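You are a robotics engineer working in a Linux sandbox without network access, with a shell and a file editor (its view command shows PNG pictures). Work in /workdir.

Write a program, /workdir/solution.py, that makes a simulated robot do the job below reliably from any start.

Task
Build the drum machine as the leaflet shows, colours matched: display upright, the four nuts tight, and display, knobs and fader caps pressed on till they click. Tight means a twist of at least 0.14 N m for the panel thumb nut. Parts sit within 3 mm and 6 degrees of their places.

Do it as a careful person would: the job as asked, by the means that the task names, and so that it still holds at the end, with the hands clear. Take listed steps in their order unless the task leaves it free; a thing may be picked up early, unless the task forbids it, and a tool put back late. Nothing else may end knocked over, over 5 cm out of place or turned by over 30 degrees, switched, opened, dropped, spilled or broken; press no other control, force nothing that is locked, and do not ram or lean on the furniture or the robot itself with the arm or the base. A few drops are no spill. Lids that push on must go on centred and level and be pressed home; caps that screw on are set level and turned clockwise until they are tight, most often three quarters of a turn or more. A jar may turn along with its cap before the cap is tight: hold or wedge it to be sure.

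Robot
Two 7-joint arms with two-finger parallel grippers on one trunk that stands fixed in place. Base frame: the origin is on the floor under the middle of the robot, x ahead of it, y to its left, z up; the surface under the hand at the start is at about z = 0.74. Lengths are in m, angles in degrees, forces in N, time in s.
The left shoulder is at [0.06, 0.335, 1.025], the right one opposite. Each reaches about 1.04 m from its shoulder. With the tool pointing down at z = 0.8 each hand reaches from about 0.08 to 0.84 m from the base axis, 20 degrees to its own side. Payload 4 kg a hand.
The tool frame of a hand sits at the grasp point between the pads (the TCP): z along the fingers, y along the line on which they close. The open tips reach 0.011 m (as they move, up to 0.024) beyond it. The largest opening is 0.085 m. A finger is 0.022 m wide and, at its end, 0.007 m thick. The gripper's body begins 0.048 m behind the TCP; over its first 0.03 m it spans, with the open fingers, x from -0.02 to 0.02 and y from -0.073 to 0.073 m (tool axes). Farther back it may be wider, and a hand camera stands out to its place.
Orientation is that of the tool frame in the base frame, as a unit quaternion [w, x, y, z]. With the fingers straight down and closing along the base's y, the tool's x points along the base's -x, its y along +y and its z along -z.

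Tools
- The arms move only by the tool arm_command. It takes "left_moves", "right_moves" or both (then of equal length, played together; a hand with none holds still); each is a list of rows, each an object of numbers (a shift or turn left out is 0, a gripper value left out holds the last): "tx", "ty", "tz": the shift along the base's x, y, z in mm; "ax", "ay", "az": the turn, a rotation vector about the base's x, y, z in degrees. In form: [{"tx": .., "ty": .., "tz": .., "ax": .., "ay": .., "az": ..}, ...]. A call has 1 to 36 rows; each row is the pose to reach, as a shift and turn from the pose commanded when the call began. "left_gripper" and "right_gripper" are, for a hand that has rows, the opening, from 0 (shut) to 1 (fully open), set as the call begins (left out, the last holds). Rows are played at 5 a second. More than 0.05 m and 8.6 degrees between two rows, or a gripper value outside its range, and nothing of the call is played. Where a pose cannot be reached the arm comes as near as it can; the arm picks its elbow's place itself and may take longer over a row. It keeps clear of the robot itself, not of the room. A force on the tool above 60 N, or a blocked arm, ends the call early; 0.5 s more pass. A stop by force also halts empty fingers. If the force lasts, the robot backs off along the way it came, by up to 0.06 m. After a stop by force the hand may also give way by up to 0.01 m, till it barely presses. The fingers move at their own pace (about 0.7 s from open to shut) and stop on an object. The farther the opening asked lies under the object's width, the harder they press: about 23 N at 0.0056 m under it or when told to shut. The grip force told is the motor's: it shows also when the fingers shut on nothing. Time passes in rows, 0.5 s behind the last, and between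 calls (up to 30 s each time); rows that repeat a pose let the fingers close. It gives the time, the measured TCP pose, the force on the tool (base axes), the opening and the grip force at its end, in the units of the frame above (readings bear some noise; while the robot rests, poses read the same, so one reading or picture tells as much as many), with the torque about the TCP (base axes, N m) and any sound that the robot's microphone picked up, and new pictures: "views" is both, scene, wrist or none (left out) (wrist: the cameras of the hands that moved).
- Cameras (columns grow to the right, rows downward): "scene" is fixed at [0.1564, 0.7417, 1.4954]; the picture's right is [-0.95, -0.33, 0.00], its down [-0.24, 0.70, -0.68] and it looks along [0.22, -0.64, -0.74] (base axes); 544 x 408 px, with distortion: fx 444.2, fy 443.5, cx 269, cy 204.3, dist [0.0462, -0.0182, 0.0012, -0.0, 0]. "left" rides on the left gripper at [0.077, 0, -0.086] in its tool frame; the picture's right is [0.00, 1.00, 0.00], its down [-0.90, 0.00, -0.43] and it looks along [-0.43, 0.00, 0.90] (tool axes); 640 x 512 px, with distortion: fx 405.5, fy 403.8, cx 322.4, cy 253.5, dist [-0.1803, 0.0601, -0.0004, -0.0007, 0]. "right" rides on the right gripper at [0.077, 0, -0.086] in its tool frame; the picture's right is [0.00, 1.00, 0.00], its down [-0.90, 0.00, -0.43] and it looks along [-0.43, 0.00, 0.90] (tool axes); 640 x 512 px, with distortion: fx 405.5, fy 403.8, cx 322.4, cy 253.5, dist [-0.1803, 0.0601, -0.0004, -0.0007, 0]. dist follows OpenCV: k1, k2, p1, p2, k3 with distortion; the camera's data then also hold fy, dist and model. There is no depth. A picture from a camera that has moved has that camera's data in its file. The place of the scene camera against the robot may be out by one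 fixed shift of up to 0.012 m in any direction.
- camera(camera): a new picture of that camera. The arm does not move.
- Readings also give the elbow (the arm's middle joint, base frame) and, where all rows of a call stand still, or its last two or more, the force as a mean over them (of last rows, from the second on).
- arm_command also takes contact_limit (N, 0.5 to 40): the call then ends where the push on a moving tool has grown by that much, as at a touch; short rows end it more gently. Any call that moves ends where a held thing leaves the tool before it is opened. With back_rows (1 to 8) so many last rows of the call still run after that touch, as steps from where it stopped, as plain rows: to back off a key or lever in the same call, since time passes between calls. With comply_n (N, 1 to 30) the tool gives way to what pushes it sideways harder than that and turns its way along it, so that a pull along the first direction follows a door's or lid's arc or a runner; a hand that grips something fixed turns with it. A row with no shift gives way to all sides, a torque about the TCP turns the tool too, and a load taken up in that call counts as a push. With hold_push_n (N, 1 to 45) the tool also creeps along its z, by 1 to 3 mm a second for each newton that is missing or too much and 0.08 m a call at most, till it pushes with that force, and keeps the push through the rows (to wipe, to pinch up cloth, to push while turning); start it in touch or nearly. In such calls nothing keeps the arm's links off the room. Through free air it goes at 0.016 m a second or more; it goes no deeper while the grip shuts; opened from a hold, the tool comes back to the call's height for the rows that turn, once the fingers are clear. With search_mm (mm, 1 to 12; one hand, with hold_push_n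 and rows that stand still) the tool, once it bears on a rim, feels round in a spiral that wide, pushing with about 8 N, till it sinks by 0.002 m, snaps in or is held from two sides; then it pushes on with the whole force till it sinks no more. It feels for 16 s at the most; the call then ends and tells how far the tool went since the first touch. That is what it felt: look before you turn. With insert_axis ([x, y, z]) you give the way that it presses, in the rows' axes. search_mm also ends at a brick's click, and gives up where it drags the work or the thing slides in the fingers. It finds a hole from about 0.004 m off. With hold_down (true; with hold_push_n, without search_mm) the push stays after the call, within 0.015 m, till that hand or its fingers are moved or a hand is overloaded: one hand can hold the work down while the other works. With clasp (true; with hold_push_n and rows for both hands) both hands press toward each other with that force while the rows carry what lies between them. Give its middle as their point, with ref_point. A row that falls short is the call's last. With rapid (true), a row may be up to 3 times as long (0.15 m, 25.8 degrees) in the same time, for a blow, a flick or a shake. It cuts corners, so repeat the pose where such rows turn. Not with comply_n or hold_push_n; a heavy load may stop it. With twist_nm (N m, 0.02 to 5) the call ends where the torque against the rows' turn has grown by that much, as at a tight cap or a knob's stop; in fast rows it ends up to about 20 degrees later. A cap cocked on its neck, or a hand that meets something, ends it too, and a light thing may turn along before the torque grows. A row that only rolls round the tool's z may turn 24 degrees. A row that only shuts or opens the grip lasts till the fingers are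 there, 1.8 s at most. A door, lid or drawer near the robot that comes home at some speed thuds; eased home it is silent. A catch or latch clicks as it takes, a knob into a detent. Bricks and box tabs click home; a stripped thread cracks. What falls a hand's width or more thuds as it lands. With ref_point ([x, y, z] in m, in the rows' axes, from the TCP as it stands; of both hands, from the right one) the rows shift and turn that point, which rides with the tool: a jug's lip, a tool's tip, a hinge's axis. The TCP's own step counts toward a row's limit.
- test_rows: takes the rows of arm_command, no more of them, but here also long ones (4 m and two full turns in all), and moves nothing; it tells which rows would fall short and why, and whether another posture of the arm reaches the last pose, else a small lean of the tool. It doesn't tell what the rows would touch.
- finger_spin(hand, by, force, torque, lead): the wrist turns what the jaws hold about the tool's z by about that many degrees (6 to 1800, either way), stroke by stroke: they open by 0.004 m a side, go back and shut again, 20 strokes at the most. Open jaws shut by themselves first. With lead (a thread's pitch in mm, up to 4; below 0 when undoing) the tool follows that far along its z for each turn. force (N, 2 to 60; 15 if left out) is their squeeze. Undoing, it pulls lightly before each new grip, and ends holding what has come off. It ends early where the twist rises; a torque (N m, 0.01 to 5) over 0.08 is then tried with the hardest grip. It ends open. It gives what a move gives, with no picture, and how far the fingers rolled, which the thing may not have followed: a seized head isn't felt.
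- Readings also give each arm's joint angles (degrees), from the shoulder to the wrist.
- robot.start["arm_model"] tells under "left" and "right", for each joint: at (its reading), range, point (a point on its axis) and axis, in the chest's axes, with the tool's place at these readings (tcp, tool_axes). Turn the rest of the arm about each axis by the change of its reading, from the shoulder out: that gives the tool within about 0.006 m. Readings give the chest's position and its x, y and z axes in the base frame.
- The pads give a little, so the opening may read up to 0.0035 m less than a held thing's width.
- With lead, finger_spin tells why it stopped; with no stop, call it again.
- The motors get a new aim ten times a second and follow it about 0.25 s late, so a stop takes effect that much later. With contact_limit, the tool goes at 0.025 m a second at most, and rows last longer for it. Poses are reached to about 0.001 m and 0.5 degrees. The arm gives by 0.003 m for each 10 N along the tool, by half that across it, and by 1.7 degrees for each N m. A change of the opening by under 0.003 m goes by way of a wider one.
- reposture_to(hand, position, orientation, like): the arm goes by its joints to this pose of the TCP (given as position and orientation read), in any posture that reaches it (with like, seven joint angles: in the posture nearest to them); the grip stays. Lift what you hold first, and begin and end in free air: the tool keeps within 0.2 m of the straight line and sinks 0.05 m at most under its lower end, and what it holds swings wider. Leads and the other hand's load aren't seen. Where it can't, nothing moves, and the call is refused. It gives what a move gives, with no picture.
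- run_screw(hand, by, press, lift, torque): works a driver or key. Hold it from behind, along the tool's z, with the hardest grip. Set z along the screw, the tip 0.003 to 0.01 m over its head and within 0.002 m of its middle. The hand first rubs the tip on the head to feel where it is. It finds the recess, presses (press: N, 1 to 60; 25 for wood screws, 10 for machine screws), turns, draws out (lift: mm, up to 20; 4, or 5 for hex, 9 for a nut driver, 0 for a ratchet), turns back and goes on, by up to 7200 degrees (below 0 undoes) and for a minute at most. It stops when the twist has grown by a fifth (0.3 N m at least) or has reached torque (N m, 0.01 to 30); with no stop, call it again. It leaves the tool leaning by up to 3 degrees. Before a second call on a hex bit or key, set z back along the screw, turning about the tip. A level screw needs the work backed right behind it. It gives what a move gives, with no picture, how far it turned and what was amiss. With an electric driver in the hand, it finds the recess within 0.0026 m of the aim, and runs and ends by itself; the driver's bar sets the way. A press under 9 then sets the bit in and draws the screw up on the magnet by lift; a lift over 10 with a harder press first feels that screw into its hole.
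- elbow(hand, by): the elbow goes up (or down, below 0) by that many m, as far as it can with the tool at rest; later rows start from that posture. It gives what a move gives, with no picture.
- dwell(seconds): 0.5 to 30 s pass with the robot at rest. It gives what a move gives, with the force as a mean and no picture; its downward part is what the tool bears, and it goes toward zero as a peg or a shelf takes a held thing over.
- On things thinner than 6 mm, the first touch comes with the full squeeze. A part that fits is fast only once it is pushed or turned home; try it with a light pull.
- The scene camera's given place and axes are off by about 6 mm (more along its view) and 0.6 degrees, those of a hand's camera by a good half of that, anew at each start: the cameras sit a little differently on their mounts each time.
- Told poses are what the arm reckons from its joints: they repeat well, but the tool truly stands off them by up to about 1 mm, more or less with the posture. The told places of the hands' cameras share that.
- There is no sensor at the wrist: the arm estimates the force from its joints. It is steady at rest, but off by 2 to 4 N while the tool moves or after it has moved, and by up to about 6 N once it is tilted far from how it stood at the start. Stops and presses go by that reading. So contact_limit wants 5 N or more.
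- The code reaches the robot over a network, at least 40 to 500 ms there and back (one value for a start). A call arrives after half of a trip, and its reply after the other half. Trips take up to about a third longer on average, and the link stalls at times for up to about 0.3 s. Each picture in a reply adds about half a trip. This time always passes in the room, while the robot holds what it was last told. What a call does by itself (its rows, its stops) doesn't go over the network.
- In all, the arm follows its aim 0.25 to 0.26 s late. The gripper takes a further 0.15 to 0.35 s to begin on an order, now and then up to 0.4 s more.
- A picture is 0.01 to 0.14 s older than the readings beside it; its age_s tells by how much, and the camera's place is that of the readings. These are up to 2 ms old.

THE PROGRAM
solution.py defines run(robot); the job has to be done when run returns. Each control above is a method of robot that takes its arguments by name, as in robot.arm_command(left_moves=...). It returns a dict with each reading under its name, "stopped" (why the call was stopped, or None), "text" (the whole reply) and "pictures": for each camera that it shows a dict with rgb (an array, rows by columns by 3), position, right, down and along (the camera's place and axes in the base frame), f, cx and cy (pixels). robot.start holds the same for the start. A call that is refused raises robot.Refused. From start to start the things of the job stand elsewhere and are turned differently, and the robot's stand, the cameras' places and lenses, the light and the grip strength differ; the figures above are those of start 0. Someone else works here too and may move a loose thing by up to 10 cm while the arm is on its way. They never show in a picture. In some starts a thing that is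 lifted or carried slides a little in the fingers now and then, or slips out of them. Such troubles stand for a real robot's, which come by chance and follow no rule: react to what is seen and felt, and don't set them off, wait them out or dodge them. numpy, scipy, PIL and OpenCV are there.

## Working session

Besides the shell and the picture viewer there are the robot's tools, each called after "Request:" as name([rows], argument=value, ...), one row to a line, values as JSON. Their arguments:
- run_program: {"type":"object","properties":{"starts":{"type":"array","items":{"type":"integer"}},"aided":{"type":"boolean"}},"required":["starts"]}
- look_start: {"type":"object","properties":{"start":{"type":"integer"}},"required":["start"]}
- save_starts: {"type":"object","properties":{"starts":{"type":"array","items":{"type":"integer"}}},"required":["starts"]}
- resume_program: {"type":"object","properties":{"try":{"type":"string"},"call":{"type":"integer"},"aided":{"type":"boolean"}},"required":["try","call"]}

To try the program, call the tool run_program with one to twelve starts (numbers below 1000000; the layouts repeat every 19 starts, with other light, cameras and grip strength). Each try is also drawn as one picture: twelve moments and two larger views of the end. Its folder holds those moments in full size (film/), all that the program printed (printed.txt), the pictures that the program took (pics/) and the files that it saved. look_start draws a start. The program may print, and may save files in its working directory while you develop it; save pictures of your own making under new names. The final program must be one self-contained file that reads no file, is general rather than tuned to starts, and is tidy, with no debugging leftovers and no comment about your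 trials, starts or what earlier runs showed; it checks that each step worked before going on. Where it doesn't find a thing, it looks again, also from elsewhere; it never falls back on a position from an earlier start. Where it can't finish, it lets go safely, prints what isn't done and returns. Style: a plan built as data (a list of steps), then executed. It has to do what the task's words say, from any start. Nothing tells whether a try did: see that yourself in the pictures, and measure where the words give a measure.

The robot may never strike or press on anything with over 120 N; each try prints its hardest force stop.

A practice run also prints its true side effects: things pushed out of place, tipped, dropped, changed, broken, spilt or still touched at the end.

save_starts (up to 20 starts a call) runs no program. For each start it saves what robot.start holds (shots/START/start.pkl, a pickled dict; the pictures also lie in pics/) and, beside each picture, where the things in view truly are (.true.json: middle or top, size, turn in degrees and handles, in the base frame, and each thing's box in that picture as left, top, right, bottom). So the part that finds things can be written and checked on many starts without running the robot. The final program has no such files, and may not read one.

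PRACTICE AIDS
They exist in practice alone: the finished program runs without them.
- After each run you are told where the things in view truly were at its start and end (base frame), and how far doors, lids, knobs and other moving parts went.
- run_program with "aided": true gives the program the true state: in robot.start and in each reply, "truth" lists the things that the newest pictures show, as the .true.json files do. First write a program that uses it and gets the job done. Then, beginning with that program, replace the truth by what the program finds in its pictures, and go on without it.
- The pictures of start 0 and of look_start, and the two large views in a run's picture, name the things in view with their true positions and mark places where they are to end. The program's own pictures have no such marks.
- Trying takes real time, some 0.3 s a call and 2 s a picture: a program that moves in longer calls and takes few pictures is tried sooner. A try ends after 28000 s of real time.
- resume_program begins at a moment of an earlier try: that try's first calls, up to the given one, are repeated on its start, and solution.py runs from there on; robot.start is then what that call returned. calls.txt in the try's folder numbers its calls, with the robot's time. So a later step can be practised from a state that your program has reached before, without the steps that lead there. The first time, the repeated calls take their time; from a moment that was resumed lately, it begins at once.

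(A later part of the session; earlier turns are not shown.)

```bash
cd /workdir; cat src/30_camera.py src/40_bench.py
```

```text
# ---------------------------------------------------------------- pictures and model fitting

class View:
    """One picture of a hand camera, with the camera's place and the fingers that stand in it."""

    def __init__(self, picture, arm):
        self.arm, self.rgb = arm, picture["rgb"]
        self.lens = np.array([[picture["f"], 0, picture["cx"]], [0, picture["fy"], picture["cy"]], [0, 0, 1]])
        self.dist = np.array(picture["dist"], float)
        self.told = camera_frame(picture)
        self.fingers = finger_shape(arm.width)
        self.tone = cv2.GaussianBlur(16 * np.sqrt(self.rgb.astype(np.float32) + 4), (0, 0), 0.6)

    @property
    def tool(self):
        return self.told @ inverse(self.arm.mount)

    @property
    def pose(self):
        return self.told @ self.arm.mount_error

    @property
    def eye(self):
        return self.pose[:3, 3]

    @cached_property
    def clear(self):
        """The pixels that the gripper leaves free."""
        mask = np.ones(self.rgb.shape[:2], np.uint8)
        for solid in self.fingers.solids:
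            ends = carry(inverse(self.pose) @ self.tool, solid.corners)
            points = (ends[:, None, None] + (ends[None] - ends[:, None])[:, :, None] * np.linspace(0, 1, 9)[:, None]).reshape(-1, 3)
            points = points[np.linalg.norm(points[:, :2], axis=1) < 1.5 * points[:, 2]]
            cv2.fillConvexPoly(mask, cv2.convexHull(self.pixels(points).round().astype(np.int32)), 0)
        return cv2.erode(mask, np.ones((9, 9), np.uint8)) > 0

    @cached_property
    def balanced(self):
        return balance(self.rgb, self.clear, self.arm.cast)

    @cached_property
    def labels(self):
        return label_colours(*self.balanced) * (self.clear & (self.rgb.min(2) < GLARE))

    def refresh(self):
        """Drops what was worked out before the camera was calibrated."""
        for name in ("clear", "balanced", "labels"):
            vars(self).pop(name, None)

    def pixels(self, points):
        """Pixels of points that are given in the camera's frame."""
        x, y = np.moveaxis(points[..., :2] / np.maximum(points[..., 2:], 1e-3), -1, 0)
        k1, k2, p1, p2, k3 = self.dist
        r = x * x + y * y
        gain = 1 + r * (k1 + r * (k2 + r * k3))
        bent = np.stack([x * gain + 2 * p1 * x * y + p2 * (r + 2 * x * x), y * gain + p1 * (r + 2 * y * y) + 2 * p2 * x * y], -1)
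        return bent * self.lens.diagonal()[:2] + self.lens[:2, 2]

    def project(self, points):
        return self.pixels(carry(inverse(self.pose), points))

    def rays(self, pixels):
        flat = cv2.undistortPointsIter(np.asarray(pixels, float).reshape(-1, 1, 2), self.lens, self.dist, None, None,
                                       (cv2.TERM_CRITERIA_COUNT, 20, 0))[:, 0]
        return unit(np.c_[flat, np.ones(len(flat))]) @ self.pose[:3, :3].T

    def on_level(self, pixels, z):
        rays = self.rays(pixels)
        return self.eye + rays * (z - self.eye[2]) / np.minimum(rays[:, 2:], -1e-3)

    def aside(self, kind, pose, meant):
        """The way from where a part is meant to be to this pose, less the line of sight, along which one picture tells little."""
        way, sight = carry(pose - meant, kind.middle), unit(carry(meant, kind.middle) - self.eye)
        return way - sight * (sight @ way)

    def in_frame(self, pixels, margin=4):
        size = np.array(self.rgb.shape[1::-1])
        return ((pixels > margin) & (pixels < size - 1 - margin)).all(-1)

    def shows(self, points):
        """Which points lie in the picture and not behind a finger."""
        to_tool = inverse(self.tool)
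        return self.in_frame(self.project(points)) & ~self.fingers.hidden(carry(to_tool, points), carry(to_tool, self.eye))

    def labels_at(self, points):
        seen = carry(inverse(self.pose), points)
        pixels = self.pixels(seen)
        inside = self.in_frame(pixels, 1) & (seen[..., 2] > 0.02)
        column, row = np.moveaxis(np.where(inside[..., None], pixels, 0).round().astype(int), -1, 0)
        return self.labels[row, column] * inside

    def sample(self, image, pixels):
        pixels = pixels.astype(np.float32)
        return cv2.remap(image, pixels[..., 0], pixels[..., 1], cv2.INTER_CUBIC, borderMode=cv2.BORDER_REPLICATE)

    def edges(self, shape, pose, reach, cover=()):
        """Where the picture has edges within `reach` pixels of those of the posed shape."""
        index, outline = shape.visible(carry(inverse(pose), self.eye))
        points = carry(pose, shape.points[index])
        keep = self.in_frame(self.project(points)) if shape is self.fingers else self.shows(points)
        for thing in cover:
            keep &= ~thing.covers(points, self.eye)
        index, outline, points = index[keep], outline[keep], points[keep]
        if not len(index):
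            return Edges(self, np.zeros((0, 3)), np.zeros((0, 2)), np.zeros((0, 2)), np.zeros(0), outline)
        pixels = self.project(points)
        along = unit(self.project(points + 1e-4 * shape.along[index] @ pose[:3, :3].T) - pixels)
        across = along[:, ::-1] * [-1, 1]
        steps = np.arange(-reach - 1, reach + 1.01, 0.5)
        line = pixels[:, None] + steps[:, None] * across[:, None]
        profile = sum(self.sample(self.tone, line + k * along[:, None]) for k in (-1, 0, 1)) / 3
        slope = np.linalg.norm(profile[:, 2:] - profile[:, :-2], axis=2)
        before, here, after, steps = slope[:, :-2], slope[:, 1:-1], slope[:, 2:], steps[2:-2]
        merit = np.where((here >= before) & (here > after), np.minimum(here, 25) * np.exp(-(steps / reach) ** 2), 0)
        best = np.arange(len(index)), merit.argmax(1)
        weight = np.clip((here[best] - 4) / 12, 0, 1) * (merit[best] > 0)
        fine = 0.25 * (before - after)[best] / np.minimum((before - 2 * here + after)[best], -1e-6)
        offset = np.where(weight > 0, steps[best[1]] + fine, 0)
        return Edges(self, shape.points[index], pixels + offset[:, None] * across, across, weight, outline)


@dataclass
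class Edges:
    view: View
    points: np.ndarray
    found: np.ndarray
    across: np.ndarray
    weight: np.ndarray
    outline: np.ndarray

    def misses(self, pose, camera=None):
        seen = carry(inverse(self.view.pose if camera is None else camera) @ pose, self.points)
        return ((self.view.pixels(seen) - self.found) * self.across).sum(1)


def camera_frame(picture):
    u, _, vt = np.linalg.svd(np.c_[picture["right"], picture["down"], picture["along"]])
    return frame(u @ vt, picture["position"])


def robust_step(misses, weight, scale, stiffness, drift=0.0):
    """One Gauss-Newton step that discounts outliers; `stiffness` pulls `drift` back to zero."""
    count = len(stiffness)
    start = misses(np.zeros(count))
    slopes = np.stack([(misses(probe) - start) / 1e-5 for probe in 1e-5 * np.eye(count)], 1)
    step = np.zeros(count)
    for _ in range(4):
        weighted = slopes.T * (weight / (1 + ((start + slopes @ step) / scale) ** 2))
        step = -np.linalg.solve(weighted @ slopes + np.diag(stiffness), weighted @ start + stiffness * drift)
    return step


FREE = np.array([1e4, 1e4, 1e4, 200, 200, 200])
FLAT = np.array([1e4, 1e4, 1e12, 1e10, 1e10, 200])
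LEVEL = np.array([1e4, 1e4, 1e4, 1e10, 1e10, 200])
BETWEEN_JAWS = np.array([1e4, 1e4, 1e4, 1e10, 200, 1e10])
WIDE_FIT, CLOSE_FIT = (14, 10, 7, 5, 3, 2, 1.5), (6, 4, 3, 2, 1.5)


def track(views, shape, pose, reaches, stiffness=FREE, cover=(), pivot=None):
    """Fits the shape's edges to the pictures; gives the pose and the share of its edges that were found there.

    The stiffness holds along the axes of `pivot`, or else along the shape's own. `cover` are things that may hide it.
    """
    lever = np.eye(4) if pivot is None else inverse(pose) @ pivot

    def moved(step):
        return nudge(pose @ lever, step) @ inverse(lever)

    for reach in reaches:
        found = [view.edges(shape, pose, reach, cover) for view in views]
        weight = np.concatenate([e.weight for e in found])
        if weight.sum() < 8:
            return pose, 0.0
        pose = moved(robust_step(lambda step: np.concatenate([e.misses(moved(step)) for e in found]), weight, reach / 3, stiffness))
    misses = np.concatenate([e.misses(pose) for e in found])
    return pose, float(np.mean(weight * np.exp(-0.5 * (misses / 0.7) ** 2)))


def calibrate(arm, views, shape, poses, height):
    """Finds how the hand's camera truly sits on its mount, from its own fingers and one thing seen from several sides.

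    `poses` are the fits of that thing in the single pictures; it lies at about this height. Gives its pose in all of them together.
    """
    stiffness = np.r_[[5e3] * 3, [2e3] * 3, FREE + [0, 0, 1e8, 0, 0, 0], [2e8] * 3, [5e5] * 3]
    pose, slack = poses[0], np.zeros(6)
    things = [view.edges(shape, own, 1.5) for view, own in zip(views, poses)]
    for count, reach in enumerate((16, 12, 8, 5, 3, 2, 1.5, 1.5)):
        if count > 3:
            things = [view.edges(shape, pose, reach) for view in views]
        fingers = [view.edges(view.fingers, nudge(view.tool, slack), reach) for view in views]

        def misses(step):
            error, moved = nudge(arm.mount_error, step[:6]), nudge(pose, step[6:12])
            return np.concatenate([e.misses(moved, e.view.told @ error) for e in things] +
                                  [e.misses(nudge(e.view.tool, slack + step[12:]), e.view.told @ error) for e in fingers])

        weight = np.concatenate([e.weight for e in things] + [e.weight * e.outline for e in fingers])
        rise = pose[2, 3] - height
        drift = np.r_[twist_of(arm.mount_error), Z * rise * (abs(rise) < 0.004), np.zeros(3), slack]
        step = robust_step(misses, weight, reach / 3, stiffness, drift)
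        arm.mount_error, pose, slack = nudge(arm.mount_error, step[:6]), nudge(pose, step[6:12]), slack + step[12:]
    return pose


# ---------------------------------------------------------------- what is known of the bench

AREA = np.array([[0.10, -0.75], [1.00, 0.85]])


def lattice(low, high, step):
    """Points (rows along x, columns along y) that cover a rectangle, at height 0."""
    xs, ys = (np.arange(a, b, step) for a, b in zip(low, high))
    return np.stack(np.broadcast_arrays(xs[:, None], ys[None], 0.0), -1)


def disc(diameter):
    return cv2.getStructuringElement(cv2.MORPH_ELLIPSE, (int(diameter) | 1,) * 2)


def cleaned(mask, close=1, trim=1):
    mask = cv2.morphologyEx(mask.astype(np.uint8), cv2.MORPH_CLOSE, disc(close))
    return cv2.morphologyEx(mask, cv2.MORPH_OPEN, disc(trim)) > 0


def patches(mask):
    """The connected patches of a mask, the largest first."""
    count, names, stats, _ = cv2.connectedComponentsWithStats(mask.astype(np.uint8), connectivity=4)
    return [names == k for k in 1 + np.argsort(-stats[1:, cv2.CC_STAT_AREA])]


def tally(points, readings):
    """For each point, in how many pictures it has each label."""
    votes = np.zeros(points.shape[:-1] + (len(LABELS),), np.float32)
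    for labels in readings:
        votes += labels[..., None] == LABELS
    votes[..., UNSEEN] = 0.1
    return votes


def rectangle(points, z):
    """The pose (x along the long side, pointing to the robot's right) and the sides of the rectangle round the points."""
    corners = cv2.boxPoints(cv2.minAreaRect((points[:, :2] / MM).astype(np.float32))) * MM
    long, short = sorted((corners[1] - corners[0], corners[2] - corners[1]), key=lambda side: -side @ side)
    yaw = np.degrees(np.arctan2(long[1], long[0])) % 180 - 180
    return frame(turn(Z, yaw), (*corners.mean(0), z)), np.linalg.norm([long, short], axis=1)


def footprints(kind, points, share):
    """The few poses in which a large thing's outline holds most of its colour, and least of it lies round about."""
    step = points[1, 0, 0] - points[0, 0, 0]
    offsets = lattice([-56 * step] * 2, [56.5 * step] * 2, step)
    yaws, scores = np.arange(-180, 0, 3), []
    for yaw in yaws:
        beyond = (np.abs(offsets @ turn(Z, yaw))[..., :2] - kind.size[:2] / 2).max(-1)
        inner, ring = beyond < 0, (beyond >= 0) & (beyond < 0.03)
        scores.append(cv2.filter2D(share, -1, (inner / inner.sum() - 0.6 * ring / ring.sum()).astype(np.float32)))
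    score, yaw = np.max(scores, 0), yaws[np.argmax(scores, 0)]
    for _ in range(3):
        cell = np.unravel_index(score.argmax(), score.shape)
        yield frame(turn(Z, yaw[cell]), points[cell])
        score[np.linalg.norm(points - points[cell], axis=-1) < 0.06] = -1


class Bench:
    STEP = 0.003

    def __init__(self):
        self.table = 0.74
        self.mat, self.ends, self.clutter = None, None, None
        self.large, self.rests, self.parts = {}, {}, []
        self.front = np.eye(4)      # turns the case's axes so that its lettered wall is the front one

    def overview(self, views, z):
        points = lattice(*AREA, self.STEP) + Z * z
        return points, tally(points, (view.labels_at(points) for view in views))

    def find_table(self, views):
        """Finds the mat, the table's edges, and where other large things stand on the table."""
        points, votes = self.overview(views, self.table + MAT_HEIGHT)
        labels = votes.argmax(-1)
        found = patches(cleaned(labels == BLUE_MAT, 1, 2))
        if not found:
            raise Setback("the mat is not in sight")
        pose, _ = rectangle(points[found[0]], self.table + MAT_HEIGHT)
        self.mat = Thing(MAT, track(views, MAT.shape, pose, WIDE_FIT[1:], FLAT)[0])
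        inside = carry(inverse(self.mat.pose), points)[..., :2]
        half = MAT.size[:2] / 2
        self.ends = np.zeros((2, 2))
        for axis, (side, sign) in itertools.product((0, 1), enumerate((-1, 1))):
            beyond = sign * inside[..., axis] - half[axis]
            band = (np.abs(inside[..., 1 - axis]) < half[1 - axis]) & (beyond > 0.006) & (labels != UNSEEN)
            strip = (beyond[band] / self.STEP).astype(int)
            bare = np.flatnonzero(np.bincount(strip, labels[band] == BLACK, 1) > 0.6 * np.bincount(strip, None, 1))
            self.ends[side, axis] = sign * (half[axis] + (bare[0] * self.STEP if len(bare) else 1.0))
        other = (votes[..., WOOD] < 0.5 * votes.sum(-1)) & self.on_table(points, 0.01) & ~self.mat.spans(points, 0.012)
        self.clutter = cleaned(cleaned(other, 1, 3), 7, 17)

    def on_table(self, points, margin=0.0):
        inside = carry(inverse(self.mat.pose), points)[..., :2]
        return ((inside > self.ends[0] + margin) & (inside < self.ends[1] - margin)).all(-1)

    def is_cluttered(self, points):
        cells = np.clip(((points[..., :2] - AREA[0]) / self.STEP).round().astype(int), 0, np.array(self.clutter.shape) - 1)
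        return self.clutter[cells[..., 0], cells[..., 1]]

    def find_large(self, kind, views):
        """Finds case, board or panel by colour and size, and by its edges how it lies."""
        thing, rise = self.large.get(kind), 0.015 * (kind is CASE)
        z = thing.pose[2, 3] if thing else self.mat.pose[2, 3] + 0.015 - rise
        points, votes = self.overview(views, z + rise)
        share = votes[..., kind.colours].sum(-1) / votes.sum(-1) * (self.on_table(points, 0.005) & self.mat.spans(points, 0.1))
        nudges = list(itertools.product((0, -0.005, 0.005), (0, -0.005, 0.005), (0,) if kind is CASE else (0, 180)))
        starts = (pose @ frame(turn(Z, yaw), (x, y, -rise)) for pose in footprints(kind, points, share) for x, y, yaw in nudges)
        best, score = None, 0.33
        for pose in itertools.chain([thing.pose] if thing else [], starts):
            view = max(views, key=lambda view: view.shows(carry(pose, kind.shape.points[::20])).sum())
            fit = track([view], kind.shape, pose, WIDE_FIT[1:], FLAT if kind is CASE else FREE, self.near(thing) if thing else ())
            best, score = fit if fit[1] > score else (best, score)
            if score > 0.6:
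                break
        if best is None:
            raise Setback(f"the {kind.name} is not in sight")
        if thing is None:
            self.large[kind] = Thing(kind, best)
            self.rests.update({kind: Thing(RAILS[kind], level(best))} if kind in RAILS else {})
        elif kind is CASE and gap(best, thing.pose)[1] > 90:
            self.relocate(thing, best @ frame(turn(Z, 180)))
        else:
            self.relocate(thing, level(best) if thing.fitted else best)

    def known(self, without=None):
        return [thing for thing in [*self.large.values(), *self.parts] if thing.kind and thing is not without]

    def near(self, thing):
        """The known things that may stand before this one in a picture."""
        return [other for other in self.known(thing) if other.spans(thing.place, 0.04) or (thing.kind and thing.spans(other.place, 0.04))]

    @property
    def assembly(self):
        """The case and what has been fitted to it."""
        return [thing for thing in self.known() if thing.fitted or thing.kind is CASE]

    @property
    def deck(self):
        """The uppermost of case, board and panel in the assembly."""
        return max((thing for thing in self.assembly if thing.kind not in SMALL_KINDS), key=lambda thing: thing.pose[2, 3])

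    @property
    def ceiling(self):
        """The height of the tallest thing on the mat."""
        return max([self.table + 0.053] + [carry(thing.pose, thing.kind.shape.corners)[:, 2].max() for thing in self.known()])

    def relocate(self, thing, pose):
        """Gives the thing a new pose; what is joined to it goes along."""
        change = pose @ inverse(thing.pose)
        for other in self.assembly if thing in self.assembly else [thing]:
            other.pose = change @ other.pose

    def follow(self, thing, views, leeway, held=()):
        """Brings the pose of a large thing up to date with these pictures; tells whether they show it within the leeway."""
        reaches, standing = WIDE_FIT if leeway > 0.005 else WIDE_FIT[2:], thing in self.assembly
        pose, score = track(views, thing.kind.shape, thing.pose, reaches, LEVEL if standing else FREE, [*held, *self.near(thing)])
        found = score > 0.38 and gap(pose, thing.pose)[0] < leeway and not (standing and abs(pose[2, 3] - thing.pose[2, 3]) > 0.0035)
        if found:
            self.relocate(thing, pose)
        return found

    def floor(self, points, margin=0.0):
        """The height of the flat thing that a small part would lie on at these points."""
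        heights = np.where(self.mat.spans(points, margin), self.mat.pose[2, 3], self.table)
        for thing in self.large.values():
            heights = np.where(thing.spans(points, margin), np.maximum(heights, thing.pose[2, 3]), heights)
        return heights

    def sunk(self, points, margin=-0.003):
        """How far the deepest of these points lies under the floor."""
        return (self.floor(points, margin) - points[:, 2]).max()

    def buries(self, point):
        """Whether this point lies in a wall of the case or in the floor, where the middle of no part can be."""
        inside = carry(inverse(self.large[CASE].pose), point)
        return self.sunk(point[None]) > -0.001 or max(wall.depth(inside) for wall in CASE_WALLS) > -0.003

    def evidence(self, view, points, without=None):
        """The labels at these points, with all plain ground as BLUE_MAT and all that is accounted for as UNSEEN."""
        flat = points.reshape(-1, 3)
        labels = view.labels_at(flat)

        def beyond(points, z):
            return points + (points - view.eye) * ((z - points[:, 2]) / (points[:, 2] - view.eye[2]))[:, None]

        labels[labels == WOOD] = BLUE_MAT
        labels[(labels <= BLACK) & ~self.on_table(beyond(flat, self.table), 0.002)] = UNSEEN
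        for thing in self.known(without):
            index = np.flatnonzero((labels != BLUE_MAT) & (labels != UNSEEN) & thing.spans(flat, 0.05))
            here, shape = flat[index], thing.kind.shape
            ground = beyond(here, self.floor(here) + 0.0003)
            if thing.kind in RAILS:
                plain = np.isin(labels[index], thing.kind.colours + (OTHER,))
                labels[index[plain & thing.covers(beyond(here, self.table), view.eye)]] = BLUE_MAT
                covered = thing.covers(beyond(here, thing.pose[2, 3] - 0.0004), view.eye, shape.solids[1:] + shape.marks)
                covered &= thing.pose[2, 3] > ground[:, 2] - 0.004
                covered |= thing.covers(ground, view.eye, shape.solids[1:])
            else:
                covered = thing.covers(ground, view.eye)
            if thing.kind is CASE:
                covered &= np.isin(labels[index], CASE.colours + (CREAM,)) | (thing.spans(here, -0.005) & (thing is self.deck))
            elif thing.kind in SMALL_KINDS:
                covered &= (labels[index] < BLACK) | (np.abs(labels[index].astype(int) - thing.colour) < 2)
            labels[index[covered]] = UNSEEN
        return labels.reshape(points.shape[:-1])

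    def spot_parts(self, views, low, high, step):
        """Notes each patch of colour in this rectangle that nothing known accounts for."""
        points = lattice(low, high, step)
        points[..., 2] = self.floor(points) + 0.009
        votes = tally(points, (self.evidence(view, points) for view in views))
        seen = votes[..., OTHER:].sum(-1)
        raised = (votes[..., BLUE_MAT] < 0.5 * seen) & self.on_table(points, -0.008) & ~self.is_cluttered(points)
        raised &= self.mat.spans(points, 0.16)
        colours = np.where(votes[..., RED:].sum(-1) >= 0.3 * seen, RED + votes[..., RED:].argmax(-1), BLACK)

        def judged(part):
            cell = tuple(((part.place[:2] - low) / step).round().astype(int))
            return all(5 <= k < size - 5 for k, size in zip(cell, seen.shape)) and seen[cell] > 0

        self.parts = [part for part in self.parts if part.kind or not judged(part)]
        for colour in range(BLACK, BLUE + 1):
            for patch in patches(cleaned(raised & (colours == colour), 0.002 / step, 0.007 / step)):
                breadth = np.sqrt(patch.sum()) * step
                share = votes[patch][:, colour].sum() / seen[patch].sum()
                part = Thing(None, shift(*points[patch].mean(0)), colour, breadth)
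                long, short = rectangle(points[patch], 0)[1]
                if 0.009 < breadth < 0.07 and long < 3 * short and share > 0.2 and judged(part):
                    self.parts.append(part)
```

```bash
cd /workdir; cat src/42_recognise.py src/45_relief.py src/50_arm.py
```

```text
# ---------------------------------------------------------------- telling what a small part is, and how it lies

@cache
def attitudes(kind):
    """Rotations spread over all the ways in which a part can lie."""
    spins = [0] if kind.turns is None else range(0, min(180, 360 // len(kind.turns)), 15)
    found = []
    for slope in np.linspace(0, 180, 9)[:9 if kind in (PAD, NUT) else 5]:
        for bearing in np.linspace(0, 360, max(1, round(16 * np.sin(np.radians(slope)))), endpoint=False):
            found += [turn(Z, bearing) @ turn(Y, slope) @ turn(Z, spin) for spin in spins]
    return np.array(found)


def lookalikes(kind, pose):
    """The poses in which the part fills about the same room."""
    turns = {PAD: [], NUT: [(X, 180)], KNOB: [(X, 180)], CAP: [(X, 180)],
             DISPLAY: [(X, 180), (Y, 180), (Z, 180), (X, 90), (X, -90), (Y + Z, 180), (Y - Z, 180)]}[kind]
    return [pose] + [pose @ shift(*kind.middle) @ frame(turn(*about)) @ shift(*-kind.middle) for about in turns]


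def signs_seen(views, kind, pose):
    """From -1 to 1: how well the marks on the part's top and underside agree with this pose."""
    agreement, weights = 0.0, 0.3
    for view, sign in itertools.product(views, kind.signs):
        inner, outer = (carry(pose, at_height(patch, sign.z)) for patch in (sign.inner, sign.outer))
        facing = unit(view.eye - inner.mean(0)) @ pose[:3, 2] * (1 if sign.z else -1)
        if facing > 0.2 and view.shows(np.r_[inner, outer]).all():
            tint, light = view.balanced
            image = np.ascontiguousarray(tint[..., 0]) if sign.redness else light
            first, second = (view.sample(image, view.project(points)[None]).mean() for points in (inner, outer))
            share = (first - second) / sign.contrast if sign.contrast else 1 - abs(first - second) / (0.15 if sign.redness else 0.4)
            agreement += facing * (2 * np.clip(share, 0, 1) - 1)
            weights += facing
    return agreement / weights


class Sighting:
    """What a few close pictures show round one place, each laid out on the level plane through it."""
    STEP, HALF = 0.001, 0.042

    def __init__(self, bench, views, part):
        self.bench, self.views, self.place = bench, views, part.place
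        self.low = self.place[:2] - self.HALF
        points = lattice(self.low, self.place[:2] + self.HALF, self.STEP) + Z * self.place[2]
        self.labels = [bench.evidence(view, points, part) for view in views]
        self.lights = [view.sample(view.balanced[1], view.project(points)) for view in views]
        self.neighbours = bench.near(part)
        self.core = np.linalg.norm(points - self.place, axis=-1) < 0.012

    def colours(self):
        """The colours that fill a fair share of the place."""
        counts = np.bincount(np.concatenate([labels[self.core] for labels in self.labels]), minlength=len(LABELS))
        return [colour for colour in range(BLACK, BLUE + 1) if counts[colour] > 0.12 * counts[OTHER:].sum()]

    def votes(self, kind, colour):
        """For each picture, how much each cell speaks for or against being that part."""
        worth = np.full(len(LABELS), -0.6, np.float32)
        worth[[UNSEEN, OTHER, CREAM, BLUE_MAT]] = 0, 0.1, -0.1, -1
        worth[list(kind.accents or [BLACK])] = 0.1 if kind.accents else -0.2
        worth[colour] = 1
        votes = [worth[labels] for labels in self.labels]
        if colour == BLACK:
            for cells, labels, light in zip(votes, self.labels, self.lights):
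                cells[labels == BLUE_MAT] = np.clip((-0.8 - light[labels == BLUE_MAT]) / 0.35, -1, 0.6)
        return votes

    def support(self, votes, corners):
        """The votes within the outline of each of these sets of corners."""
        totals = np.zeros(len(corners))
        for view, cells in zip(self.views, votes):
            rays = corners - view.eye
            flat = view.eye[:2] + rays[..., :2] * (self.place[2] - view.eye[2]) / rays[..., 2:]
            for k, points in enumerate((16 * (flat - self.low)[..., ::-1] / self.STEP).astype(np.int32)):
                mask = cv2.fillConvexPoly(np.zeros_like(cells), cv2.convexHull(points), 1.0, shift=4)
                totals[k] += cells.ravel() @ mask.ravel()
        return totals

    def climb(self, votes, kind, centre, rot, steps):
        """Shifts and turns the part while that gains votes."""
        corners = kind.shape.corners - kind.middle
        for distance, angle in steps:
            moves = [(np.zeros(3), np.eye(3))] + [(axis * distance, np.eye(3)) for axis in (X, Y, Z, -X, -Y, -Z)]
            moves += [(np.zeros(3), turn(axis, angle)) for axis in (X, Y, Z, -X, -Y, -Z) if angle]
            for _ in range(8):
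                totals = self.support(votes, np.array([corners @ (spin @ rot).T + centre + way for way, spin in moves]))
                way, spin = moves[totals.argmax()]
                centre, rot = centre + way, spin @ rot
                if not totals.argmax():
                    break
        return totals.max(), centre, rot

    def outlines(self, kind, colour):
        """A few poses in which the part's outline fits the patch of this colour, with their votes."""
        votes, corners = self.votes(kind, colour), kind.shape.corners - kind.middle
        rots, centre = attitudes(kind), self.place
        some = rots[::1 if kind.turns is None else 5]
        for distance in (0.003, 0.0015):
            rot = some[self.support(votes, corners @ some.transpose(0, 2, 1) + centre).argmax()]
            centre = self.climb(votes, kind, centre, rot, ((distance, 0),))[1]
        totals = self.support(votes, corners @ rots.transpose(0, 2, 1) + centre)
        upright = np.argmax(np.where(rots[:, 2, 2] > 0.99, totals, -np.inf))
        chosen = []
        for k in [upright, *np.argsort(-totals)]:
            if len(chosen) < 4 and all(abs(rots[k][:, 2] @ rots[other][:, 2]) < 0.8 for other in chosen):
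                chosen.append(k)
        found = [self.climb(votes, kind, centre, rots[k], ((0.0015, 10), (0.0007, 5))) for k in chosen]
        found.append(self.climb(votes, kind, centre, rots[upright], ((0.0007, 0),)))
        return [(total, kind, colour, frame(rot, at - rot @ kind.middle)) for total, at, rot in found]

    def judge(self, kind, colour, pose, most):
        """Fits the edges from this pose on; gives a merit and the part."""
        pose, edges = track(self.views, kind.shape, pose, (5, 3, 2, 1.5), FREE, self.neighbours)
        corners = carry(pose, kind.shape.corners)
        filled = self.support(self.votes(kind, colour), corners[None])[0] / most
        off = max(self.bench.sunk(corners), -self.bench.sunk(corners, 0.003))
        merit = filled + edges + 0.25 * signs_seen(self.views, kind, pose) - np.clip((off - 0.0012) / 0.008, 0, 0.35)
        return merit, edges, Thing(kind, pose, colour)

    def verdicts(self):
        guesses = [guess for colour in self.colours() for kind in SMALL_KINDS if colour in kind.colours for guess in self.outlines(kind, colour)]
        most = max((guess[0] for guess in guesses), default=0)
        verdicts, tried = [], []
        for total, kind, colour, guess in sorted(guesses, key=lambda guess: -guess[0]):
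            for pose in lookalikes(kind, guess) if total > max(0.8 * most, 60 * len(self.views)) else ():
                if not any(kind is other and alike(kind, pose, earlier, 0.002, 9) for other, earlier in tried):
                    tried.append((kind, pose))
                    verdicts.append(self.judge(kind, colour, pose, most))
        return sorted((verdict for verdict in verdicts if not self.bench.buries(verdict[2].place)), key=lambda verdict: -verdict[0])

    def recognise(self):
        """The small part that explains the pictures best, or None; and whether that is beyond doubt."""
        verdicts = self.verdicts()
        if not verdicts:
            return None, not self.colours()
        merit, edges, part = verdicts[0]
        if merit < 1.1 or edges < 0.24:
            return None, False
        rivals = [other for other, _, rival in verdicts if rival.kind is not part.kind or not alike(part.kind, part.pose, rival.pose, 0.003, 12)]
        pose = squared_up(part.kind, part.pose)
        part.pose = shift(z=np.clip(self.bench.sunk(carry(pose, part.kind.shape.corners)), 0, 0.002)) @ pose
        part.breadth = np.sqrt(part.kind.size[:2].prod())
        return part, edges > 0.35 and merit - max(rivals, default=0) > 0.15


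def squared_up(kind, pose):
    """The pose set level if it nearly is; a round part is also turned so that its x is level."""
    if tilt(pose) < 7:
        rot = level(pose)[:3, :3]
    elif kind.turns is None:
        across = unit(np.cross(Z, pose[:3, 2]))
        rot = np.c_[across, np.cross(pose[:3, 2], across), pose[:3, 2]]
    else:
        rot = pose[:3, :3]
    return frame(rot, carry(pose, kind.middle) - rot @ kind.middle)


def alike(kind, a, b, distance, angle):
    """Whether two poses of a part differ by no more than this, its symmetry aside."""
    if kind.turns is None:
        off = tilt(inverse(a) @ b)
    else:
        off = min(gap(a @ frame(turn(Z, spin)), b)[1] for spin in kind.turns)
    return off < angle and np.linalg.norm(carry(a, kind.middle) - carry(b, kind.middle)) < distance


# ---------------------------------------------------------------- room for the hand

class Relief:
    """The height of all that is known, seen from above, with a cell for each mm."""

    def __init__(self, bench, without=None, bold=False):
        size = tuple(((AREA[1] - AREA[0]) / MM).round().astype(int)[::-1])
        slope = 2 * bench.STEP * cv2.distanceTransform(bench.clutter.astype(np.uint8), cv2.DIST_L2, 3)
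        self.heights = bench.table + cv2.resize(np.where(bench.clutter, np.minimum(0.02 + slope, 0.3), 0), size).astype(np.float32)
        things = [*bench.rests.values(), *bench.known(without)]
        bodies = [carry(thing.pose, solid.corners) for thing in things for solid in thing.kind.shape.solids]
        bodies.append(carry(bench.mat.pose, at_height(MAT_RIM, 0)))
        for part in bench.parts:
            if part.kind is None and part is not without:
                bodies.append(at_height(circle(1.3 * part.breadth / MM + 4), 14) + part.place)
        for corners in sorted(bodies, key=lambda corners: corners[:, 2].max()):
            outline = cv2.convexHull((16 * (corners[:, 1::-1] - AREA[0, ::-1]) / MM).astype(np.int32))
            cv2.fillConvexPoly(self.heights, outline, float(corners[:, 2].max()), shift=4)
        self.close = (cv2.erode if bold else cv2.dilate)(self.heights, disc(3))
        self.wide = cv2.dilate(self.heights, disc(7 if bold else 15))

    def under(self, points, heights):
        cells = np.clip(((points[..., :2] - AREA[0]) / MM).round().astype(int), 0, np.array(heights.shape) - 1)
        return heights[cells[..., 0], cells[..., 1]]

    def clearance(self, tool, width):
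        """How far the hand stays over everything at this pose and opening."""
        fingers, body = (carry(tool, points) for points in finger_skins(round(width / MM)))
        return min((fingers[:, 2] - self.under(fingers, self.close)).min(), (body[:, 2] - self.under(body, self.wide)).min() - 0.004)


# ---------------------------------------------------------------- the arms

DOWN = np.diag([-1.0, 1.0, -1.0])
EASY_POSTURE = np.array([0.0, 30, -15, 90, 0, 60, 0])
ROLL_END = 165
FELL_SHORT = "the arm fell short"


def downward(pos, yaw=0.0, pitch=0.0):
    """A tool pose that points down. At yaw 0 the camera is on the robot's side; a pitch lowers it."""
    return frame(turn(Z, yaw) @ turn(Y, -pitch) @ DOWN, pos)


class Arm:
    def __init__(self, robot, name):
        self.robot, self.name = robot, name
        self.side = 1 if name == "left" else -1
        start, model = robot.start, robot.start["arm_model"][name]
        chest = frame(np.array(start["chest axes"]).T, start["chest position"])
        self.zero, self.limits = np.array(model["at"]), np.array(model["range"])
        self.pivots, self.axes = carry(chest, model["point"]), unit(model["axis"]) @ chest[:3, :3].T
        self.home = chest @ frame(Rotation.from_matrix(np.array(model["tool_axes"]).T).as_matrix(), model["tcp"])
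        self.shoulder, self.length = self.pivots[1], np.linalg.norm(self.home[:3, 3] - self.pivots[5])
        self.solved, self.snaps = {}, 0
        self.barred = []        # places that the wrist has not got to
        self.pairs, self.bias, self.aim = [], np.zeros(3), np.eye(4)
        self.mount_error, self.cast = np.eye(4), np.zeros(2)
        self.read(start)
        self.aim, self.steady = self.pose, 3

    def align(self, told, camera):
        """Fits the camera's place on the tool, and the fixed shift between the told places of the two."""
        self.pairs.append((told, camera))
        slopes = np.concatenate([np.c_[tool[:3, :3], np.eye(3)] for tool, _ in self.pairs] + [np.diag([0, 0, 0, 0.2, 0.2, 1])[3:]])
        ways = np.concatenate([(eye - tool)[:3, 3] for tool, eye in self.pairs] + [np.zeros(3)])
        place, bias = np.linalg.lstsq(slopes, ways, rcond=None)[0].reshape(2, 3)
        rot = Rotation.from_matrix([tool[:3, :3].T @ eye[:3, :3] for tool, eye in self.pairs]).mean().as_matrix()
        self.mount, self.aim, self.bias = frame(rot, place), shift(*bias - self.bias) @ self.aim, bias

    def read(self, reply):
        w, x, y, z = reply[f"{self.name}_orientation"]
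        told = frame(Rotation.from_quat([x, y, z, w]).as_matrix(), reply[f"{self.name}_position"])
        if self.name in reply["pictures"]:
            self.align(told, camera_frame(reply["pictures"][self.name]))
        self.pose = shift(*self.bias) @ told
        self.joints = np.array(reply[f"{self.name}_joint angles"])
        self.force = np.array(reply[f"{self.name}_contact_force"])
        self.width = reply[f"{self.name}_grip_width"]
        self.snaps += any(line.startswith("heard") and ("snap" in line or "click" in line) for line in reply["text"].splitlines())
        self.reply = reply

    def take(self, reply):
        self.read(reply)
        if "left the tool" in reply["text"]:
            self.aim, self.steady = self.pose, 0
            raise Setback("what the hand held has slipped out")

    def call(self, control, **arguments):
        try:
            self.take(getattr(self.robot, control)(**arguments))
        except self.robot.Refused as refusal:
            raise Setback(f"{control} was refused: {refusal}") from None

    def chain(self, joints):
        """The tool's pose, and each joint's pivot and axis, at these joint angles."""
        total, pivots, axes = np.eye(4), [], []
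        for pivot, axis, angle in zip(self.pivots, self.axes, np.radians(joints - self.zero)):
            pivots.append(carry(total, pivot))
            axes.append(total[:3, :3] @ axis)
            rot = cv2.Rodrigues(axis * angle)[0]
            total = total @ frame(rot, pivot - rot @ pivot)
        return total @ self.home, np.array(pivots), np.array(axes)

    def wrist(self, pose):
        return pose[:3, 3] - pose[:3, 2] * self.length

    def stretch(self, pose):
        return np.linalg.norm(self.wrist(pose) - self.shoulder)

    def reaches(self, pose):
        """Whether the wrist is not too far from the shoulder, and keeps off it, off the trunk and off the other arm."""
        x, y, _ = wrist = self.wrist(pose)
        clear = (x > 0.16 or y * self.side > 0.5) and np.hypot(x - self.shoulder[0], y + self.shoulder[1]) > 0.14
        return clear and 0.262 < self.stretch(pose) < 0.722 and all(np.linalg.norm(wrist - other) > 0.06 for other in self.barred)

    def facing(self, point):
        """The yaw that puts the camera on the far side of this point, with the wrist in the middle of its range."""
        return np.degrees(np.arctan2(point[1] - self.shoulder[1], point[0] - self.shoulder[0])) + 180

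    def at_ease(self, pose):
        """The pose shifted, on its level, away from the ends of the arm's reach."""
        way = self.wrist(pose) - self.shoulder
        radius, most = np.linalg.norm(way[:2]), np.sqrt(max(0.12, 0.70 ** 2 - way[2] ** 2))
        return shift(*way[:2] * (np.clip(radius, 0.29, most) / radius - 1)) @ pose

    def solve(self, tip, axis):
        """Joint angles with the elbow up that put the TCP and the tool's z there, and the pose that they give."""
        joints = EASY_POSTURE.copy()
        for count in range(60):
            tool, pivots, axes = self.chain(joints)
            error = np.r_[tip - tool[:3, 3], 0.3 * np.cross(tool[:3, 2], axis)]
            if np.linalg.norm(error) < 3e-4 and count > 8:
                return joints, tool
            swing = axes - np.outer(axes @ tool[:3, 2], tool[:3, 2])
            slopes = np.c_[np.cross(axes, tool[:3, 3] - pivots), 0.3 * swing][:6].T
            solver = slopes.T @ np.linalg.inv(slopes @ slopes.T + 1e-5 * np.eye(6))
            wish = np.radians(EASY_POSTURE - joints)[:6] * [0, 0, 0.5, 0, 0.05, 0] * (count < 12)
            step = solver @ (error - slopes @ wish) + wish
            joints[:6] += np.degrees(step / max(1, np.abs(step).max() / 0.35))
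        return None

    def posture(self, pose, reserve=0):
        """Joint angles that reach the pose well within the limits, and so many degrees more, or None."""
        if not self.reaches(pose):
            return None
        key = tuple((pose[:3, 2:] * [100, 250]).round().ravel())
        if key not in self.solved:
            self.solved[key] = self.solve(pose[:3, 3], pose[:3, 2])
        if self.solved[key] is None:
            return None
        joints, tool = self.solved[key]
        joints = np.r_[joints[:6], self.side * heading(inverse(tool) @ pose)]
        margins = np.array([3, 3, 3, 2, 3, 3, 10]) + reserve
        return joints if ((joints > self.limits[:, 0] + margins) & (joints < self.limits[:, 1] - margins)).all() else None

    @staticmethod
    def is_plain(joints):
        """Whether the elbow is up and the wrist well bent, so that straight moves go smoothly."""
        return joints[1] < 85 and abs(joints[2]) < 100 and abs(joints[4]) < 70 and joints[5] > 12

    def vantage(self, point, distance, yaw, pitch=0.0):
        """The tool pose from which the point shows in the upper, free part of the picture."""
        pose = downward((0, 0, 0), yaw, pitch)
        return shift(*(point - carry(pose @ self.mount, unit([0, -0.2, 1]) * distance))) @ pose

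    def swing_to(self, pose, joints):
        """Goes to the pose by the joints, in the posture nearest to these; gives the reason for a stop, or None."""
        x, y, z, w = Rotation.from_matrix(pose[:3, :3]).as_quat()
        try:
            self.take(self.robot.reposture_to(
                hand=self.name, position=(pose[:3, 3] - self.bias).tolist(), orientation=[w, x, y, z], like=joints.tolist()))
        except self.robot.Refused:
            return FELL_SHORT
        self.aim, self.steady = self.pose, 1
        return self.reply["stopped"]

    def route(self, start, end, joints):
        """Poses between these two that turn the way round for which the wrist has room; `joints` is the last posture."""
        roll = self.side * (joints[6] - self.joints[6])
        unrolled = end @ frame(turn(Z, -roll))

        def between(share):
            return blend(start, unrolled, share) @ frame(turn(Z, roll * share))

        count = int(max(gap(start, end)[0] / 0.045, 20 * gap(start, between(0.05))[1] / 8)) + 1
        return [between(k / count) for k in range(count + 1)]

    def path(self, poses, stride):
        path, last = [], self.aim
        for pose in poses:
            distance, angle = gap(last, pose)
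            only_roll = distance < 5e-4 and last[:3, 2] @ pose[:3, 2] > 1 - 1e-7
            count = int(max(1, np.ceil(distance / stride), np.ceil(angle / (22 if only_roll else 8.4))))
            path += [blend(last, pose, (k + 1) / count) for k in range(count)]
            last = pose
        return path

    def rows(self, path):
        rows, last = [], np.zeros(3)
        for pose in path:
            spin = turn_vector(pose[:3, :3] @ self.aim[:3, :3].T)
            last = min(spin, spin - 360 * unit(spin), key=lambda option: np.linalg.norm(option - last))
            rows.append(dict(zip(("tx", "ty", "tz", "ax", "ay", "az"), np.r_[(pose[:3, 3] - self.aim[:3, 3]) / MM, last].tolist())))
        return rows

    def go(self, *poses, width=None, stride=0.048, look=False, **options):
        """Moves through the poses; gives the reason for a stop, or None."""
        path, stop = self.path(poses or [self.aim], stride), None
        while path and not stop:
            part, path = path[:36], path[36:]
            order = {f"{self.name}_moves": self.rows(part)}
            if width is not None:
                order[f"{self.name}_gripper"] = float(np.clip(width / STROKE, 0, 1))
            if look and not path:
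                order["views"] = "wrist"
            self.call("arm_command", **order, **options)
            stop = self.follow(part[-1], "hold_push_n" in options)
        return stop

    def follow(self, wanted, pressing):
        """Keeps track of the commanded pose, round which the readings scatter; gives the reason for a stop, or None."""
        distance, angle = gap(wanted, self.pose)
        short = not pressing and (distance > (0.009 if self.steady else 0.02) or angle > 4)
        stop = self.reply["stopped"] or (FELL_SHORT if short else None)
        if stop or pressing:
            self.aim, self.steady = self.pose, 0
        elif np.linalg.norm(self.force) > 7:
            self.aim = wanted
        else:
            self.steady = 1 if distance > 0.002 or angle > 1 else min(self.steady + 1, 6)
            self.aim = nudge(wanted, twist_of(inverse(wanted) @ self.pose) / self.steady)
        return stop

    def move(self, *poses, **options):
        """Moves through free air."""
        stop = self.go(*poses, **options)
        if stop:
            raise Setback(stop)

    def feel(self, *poses, stride=0.005):
        """Moves slowly through the poses till it touches something."""
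        for _ in range(2):
            stop = self.go(*poses, stride=stride, contact_limit=9)
            poses = poses[-1:]
            if not stop or gap(self.pose, poses[0])[0] < 0.0015:
                break

    def push(self, force, **options):
        """Presses along the tool with this force."""
        self.go(*[self.aim] * 8, hold_push_n=force, **options)

    def view(self):
        return View(self.reply["pictures"][self.name], self)

    def look(self, pose, **options):
        """Moves to the pose, comes to rest and takes a picture."""
        self.move(pose, pose, pose, look=True, **options)
        return self.view()

    def roll(self, by, **options):
        """Rolls the tool about its z, clockwise as seen from behind; gives the reason for a stop, or None."""
        count = int(abs(by) / 21) + 1
        return self.go(*(self.aim @ frame(turn(Z, by * (k + 1) / count)) for k in range(count)), **options)

    def stroke(self, opening):
        """Turns what lies between the jaws as far as the wrist goes; gives the angle, or 0 if it resists."""
        self.move(width=opening)
        self.roll(-ROLL_END - self.side * self.joints[6])
        self.move(width=0)
        by = min(ROLL_END - self.side * self.joints[6], 2 * ROLL_END)
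        return 0 if self.roll(by, twist_nm=STIFF) else by

    def spin(self, by, torque):
        """Screws on what lies between the jaws; gives the angle, and whether the twist rose to the torque."""
        self.call("finger_spin", hand=self.name, by=by, force=25, torque=torque, lead=THREAD_PITCH)
        self.aim, self.steady = self.pose, 0
        return abs(self.reply.get("fingers rolled", by)), "twist" in (self.reply["stopped"] or "")
```

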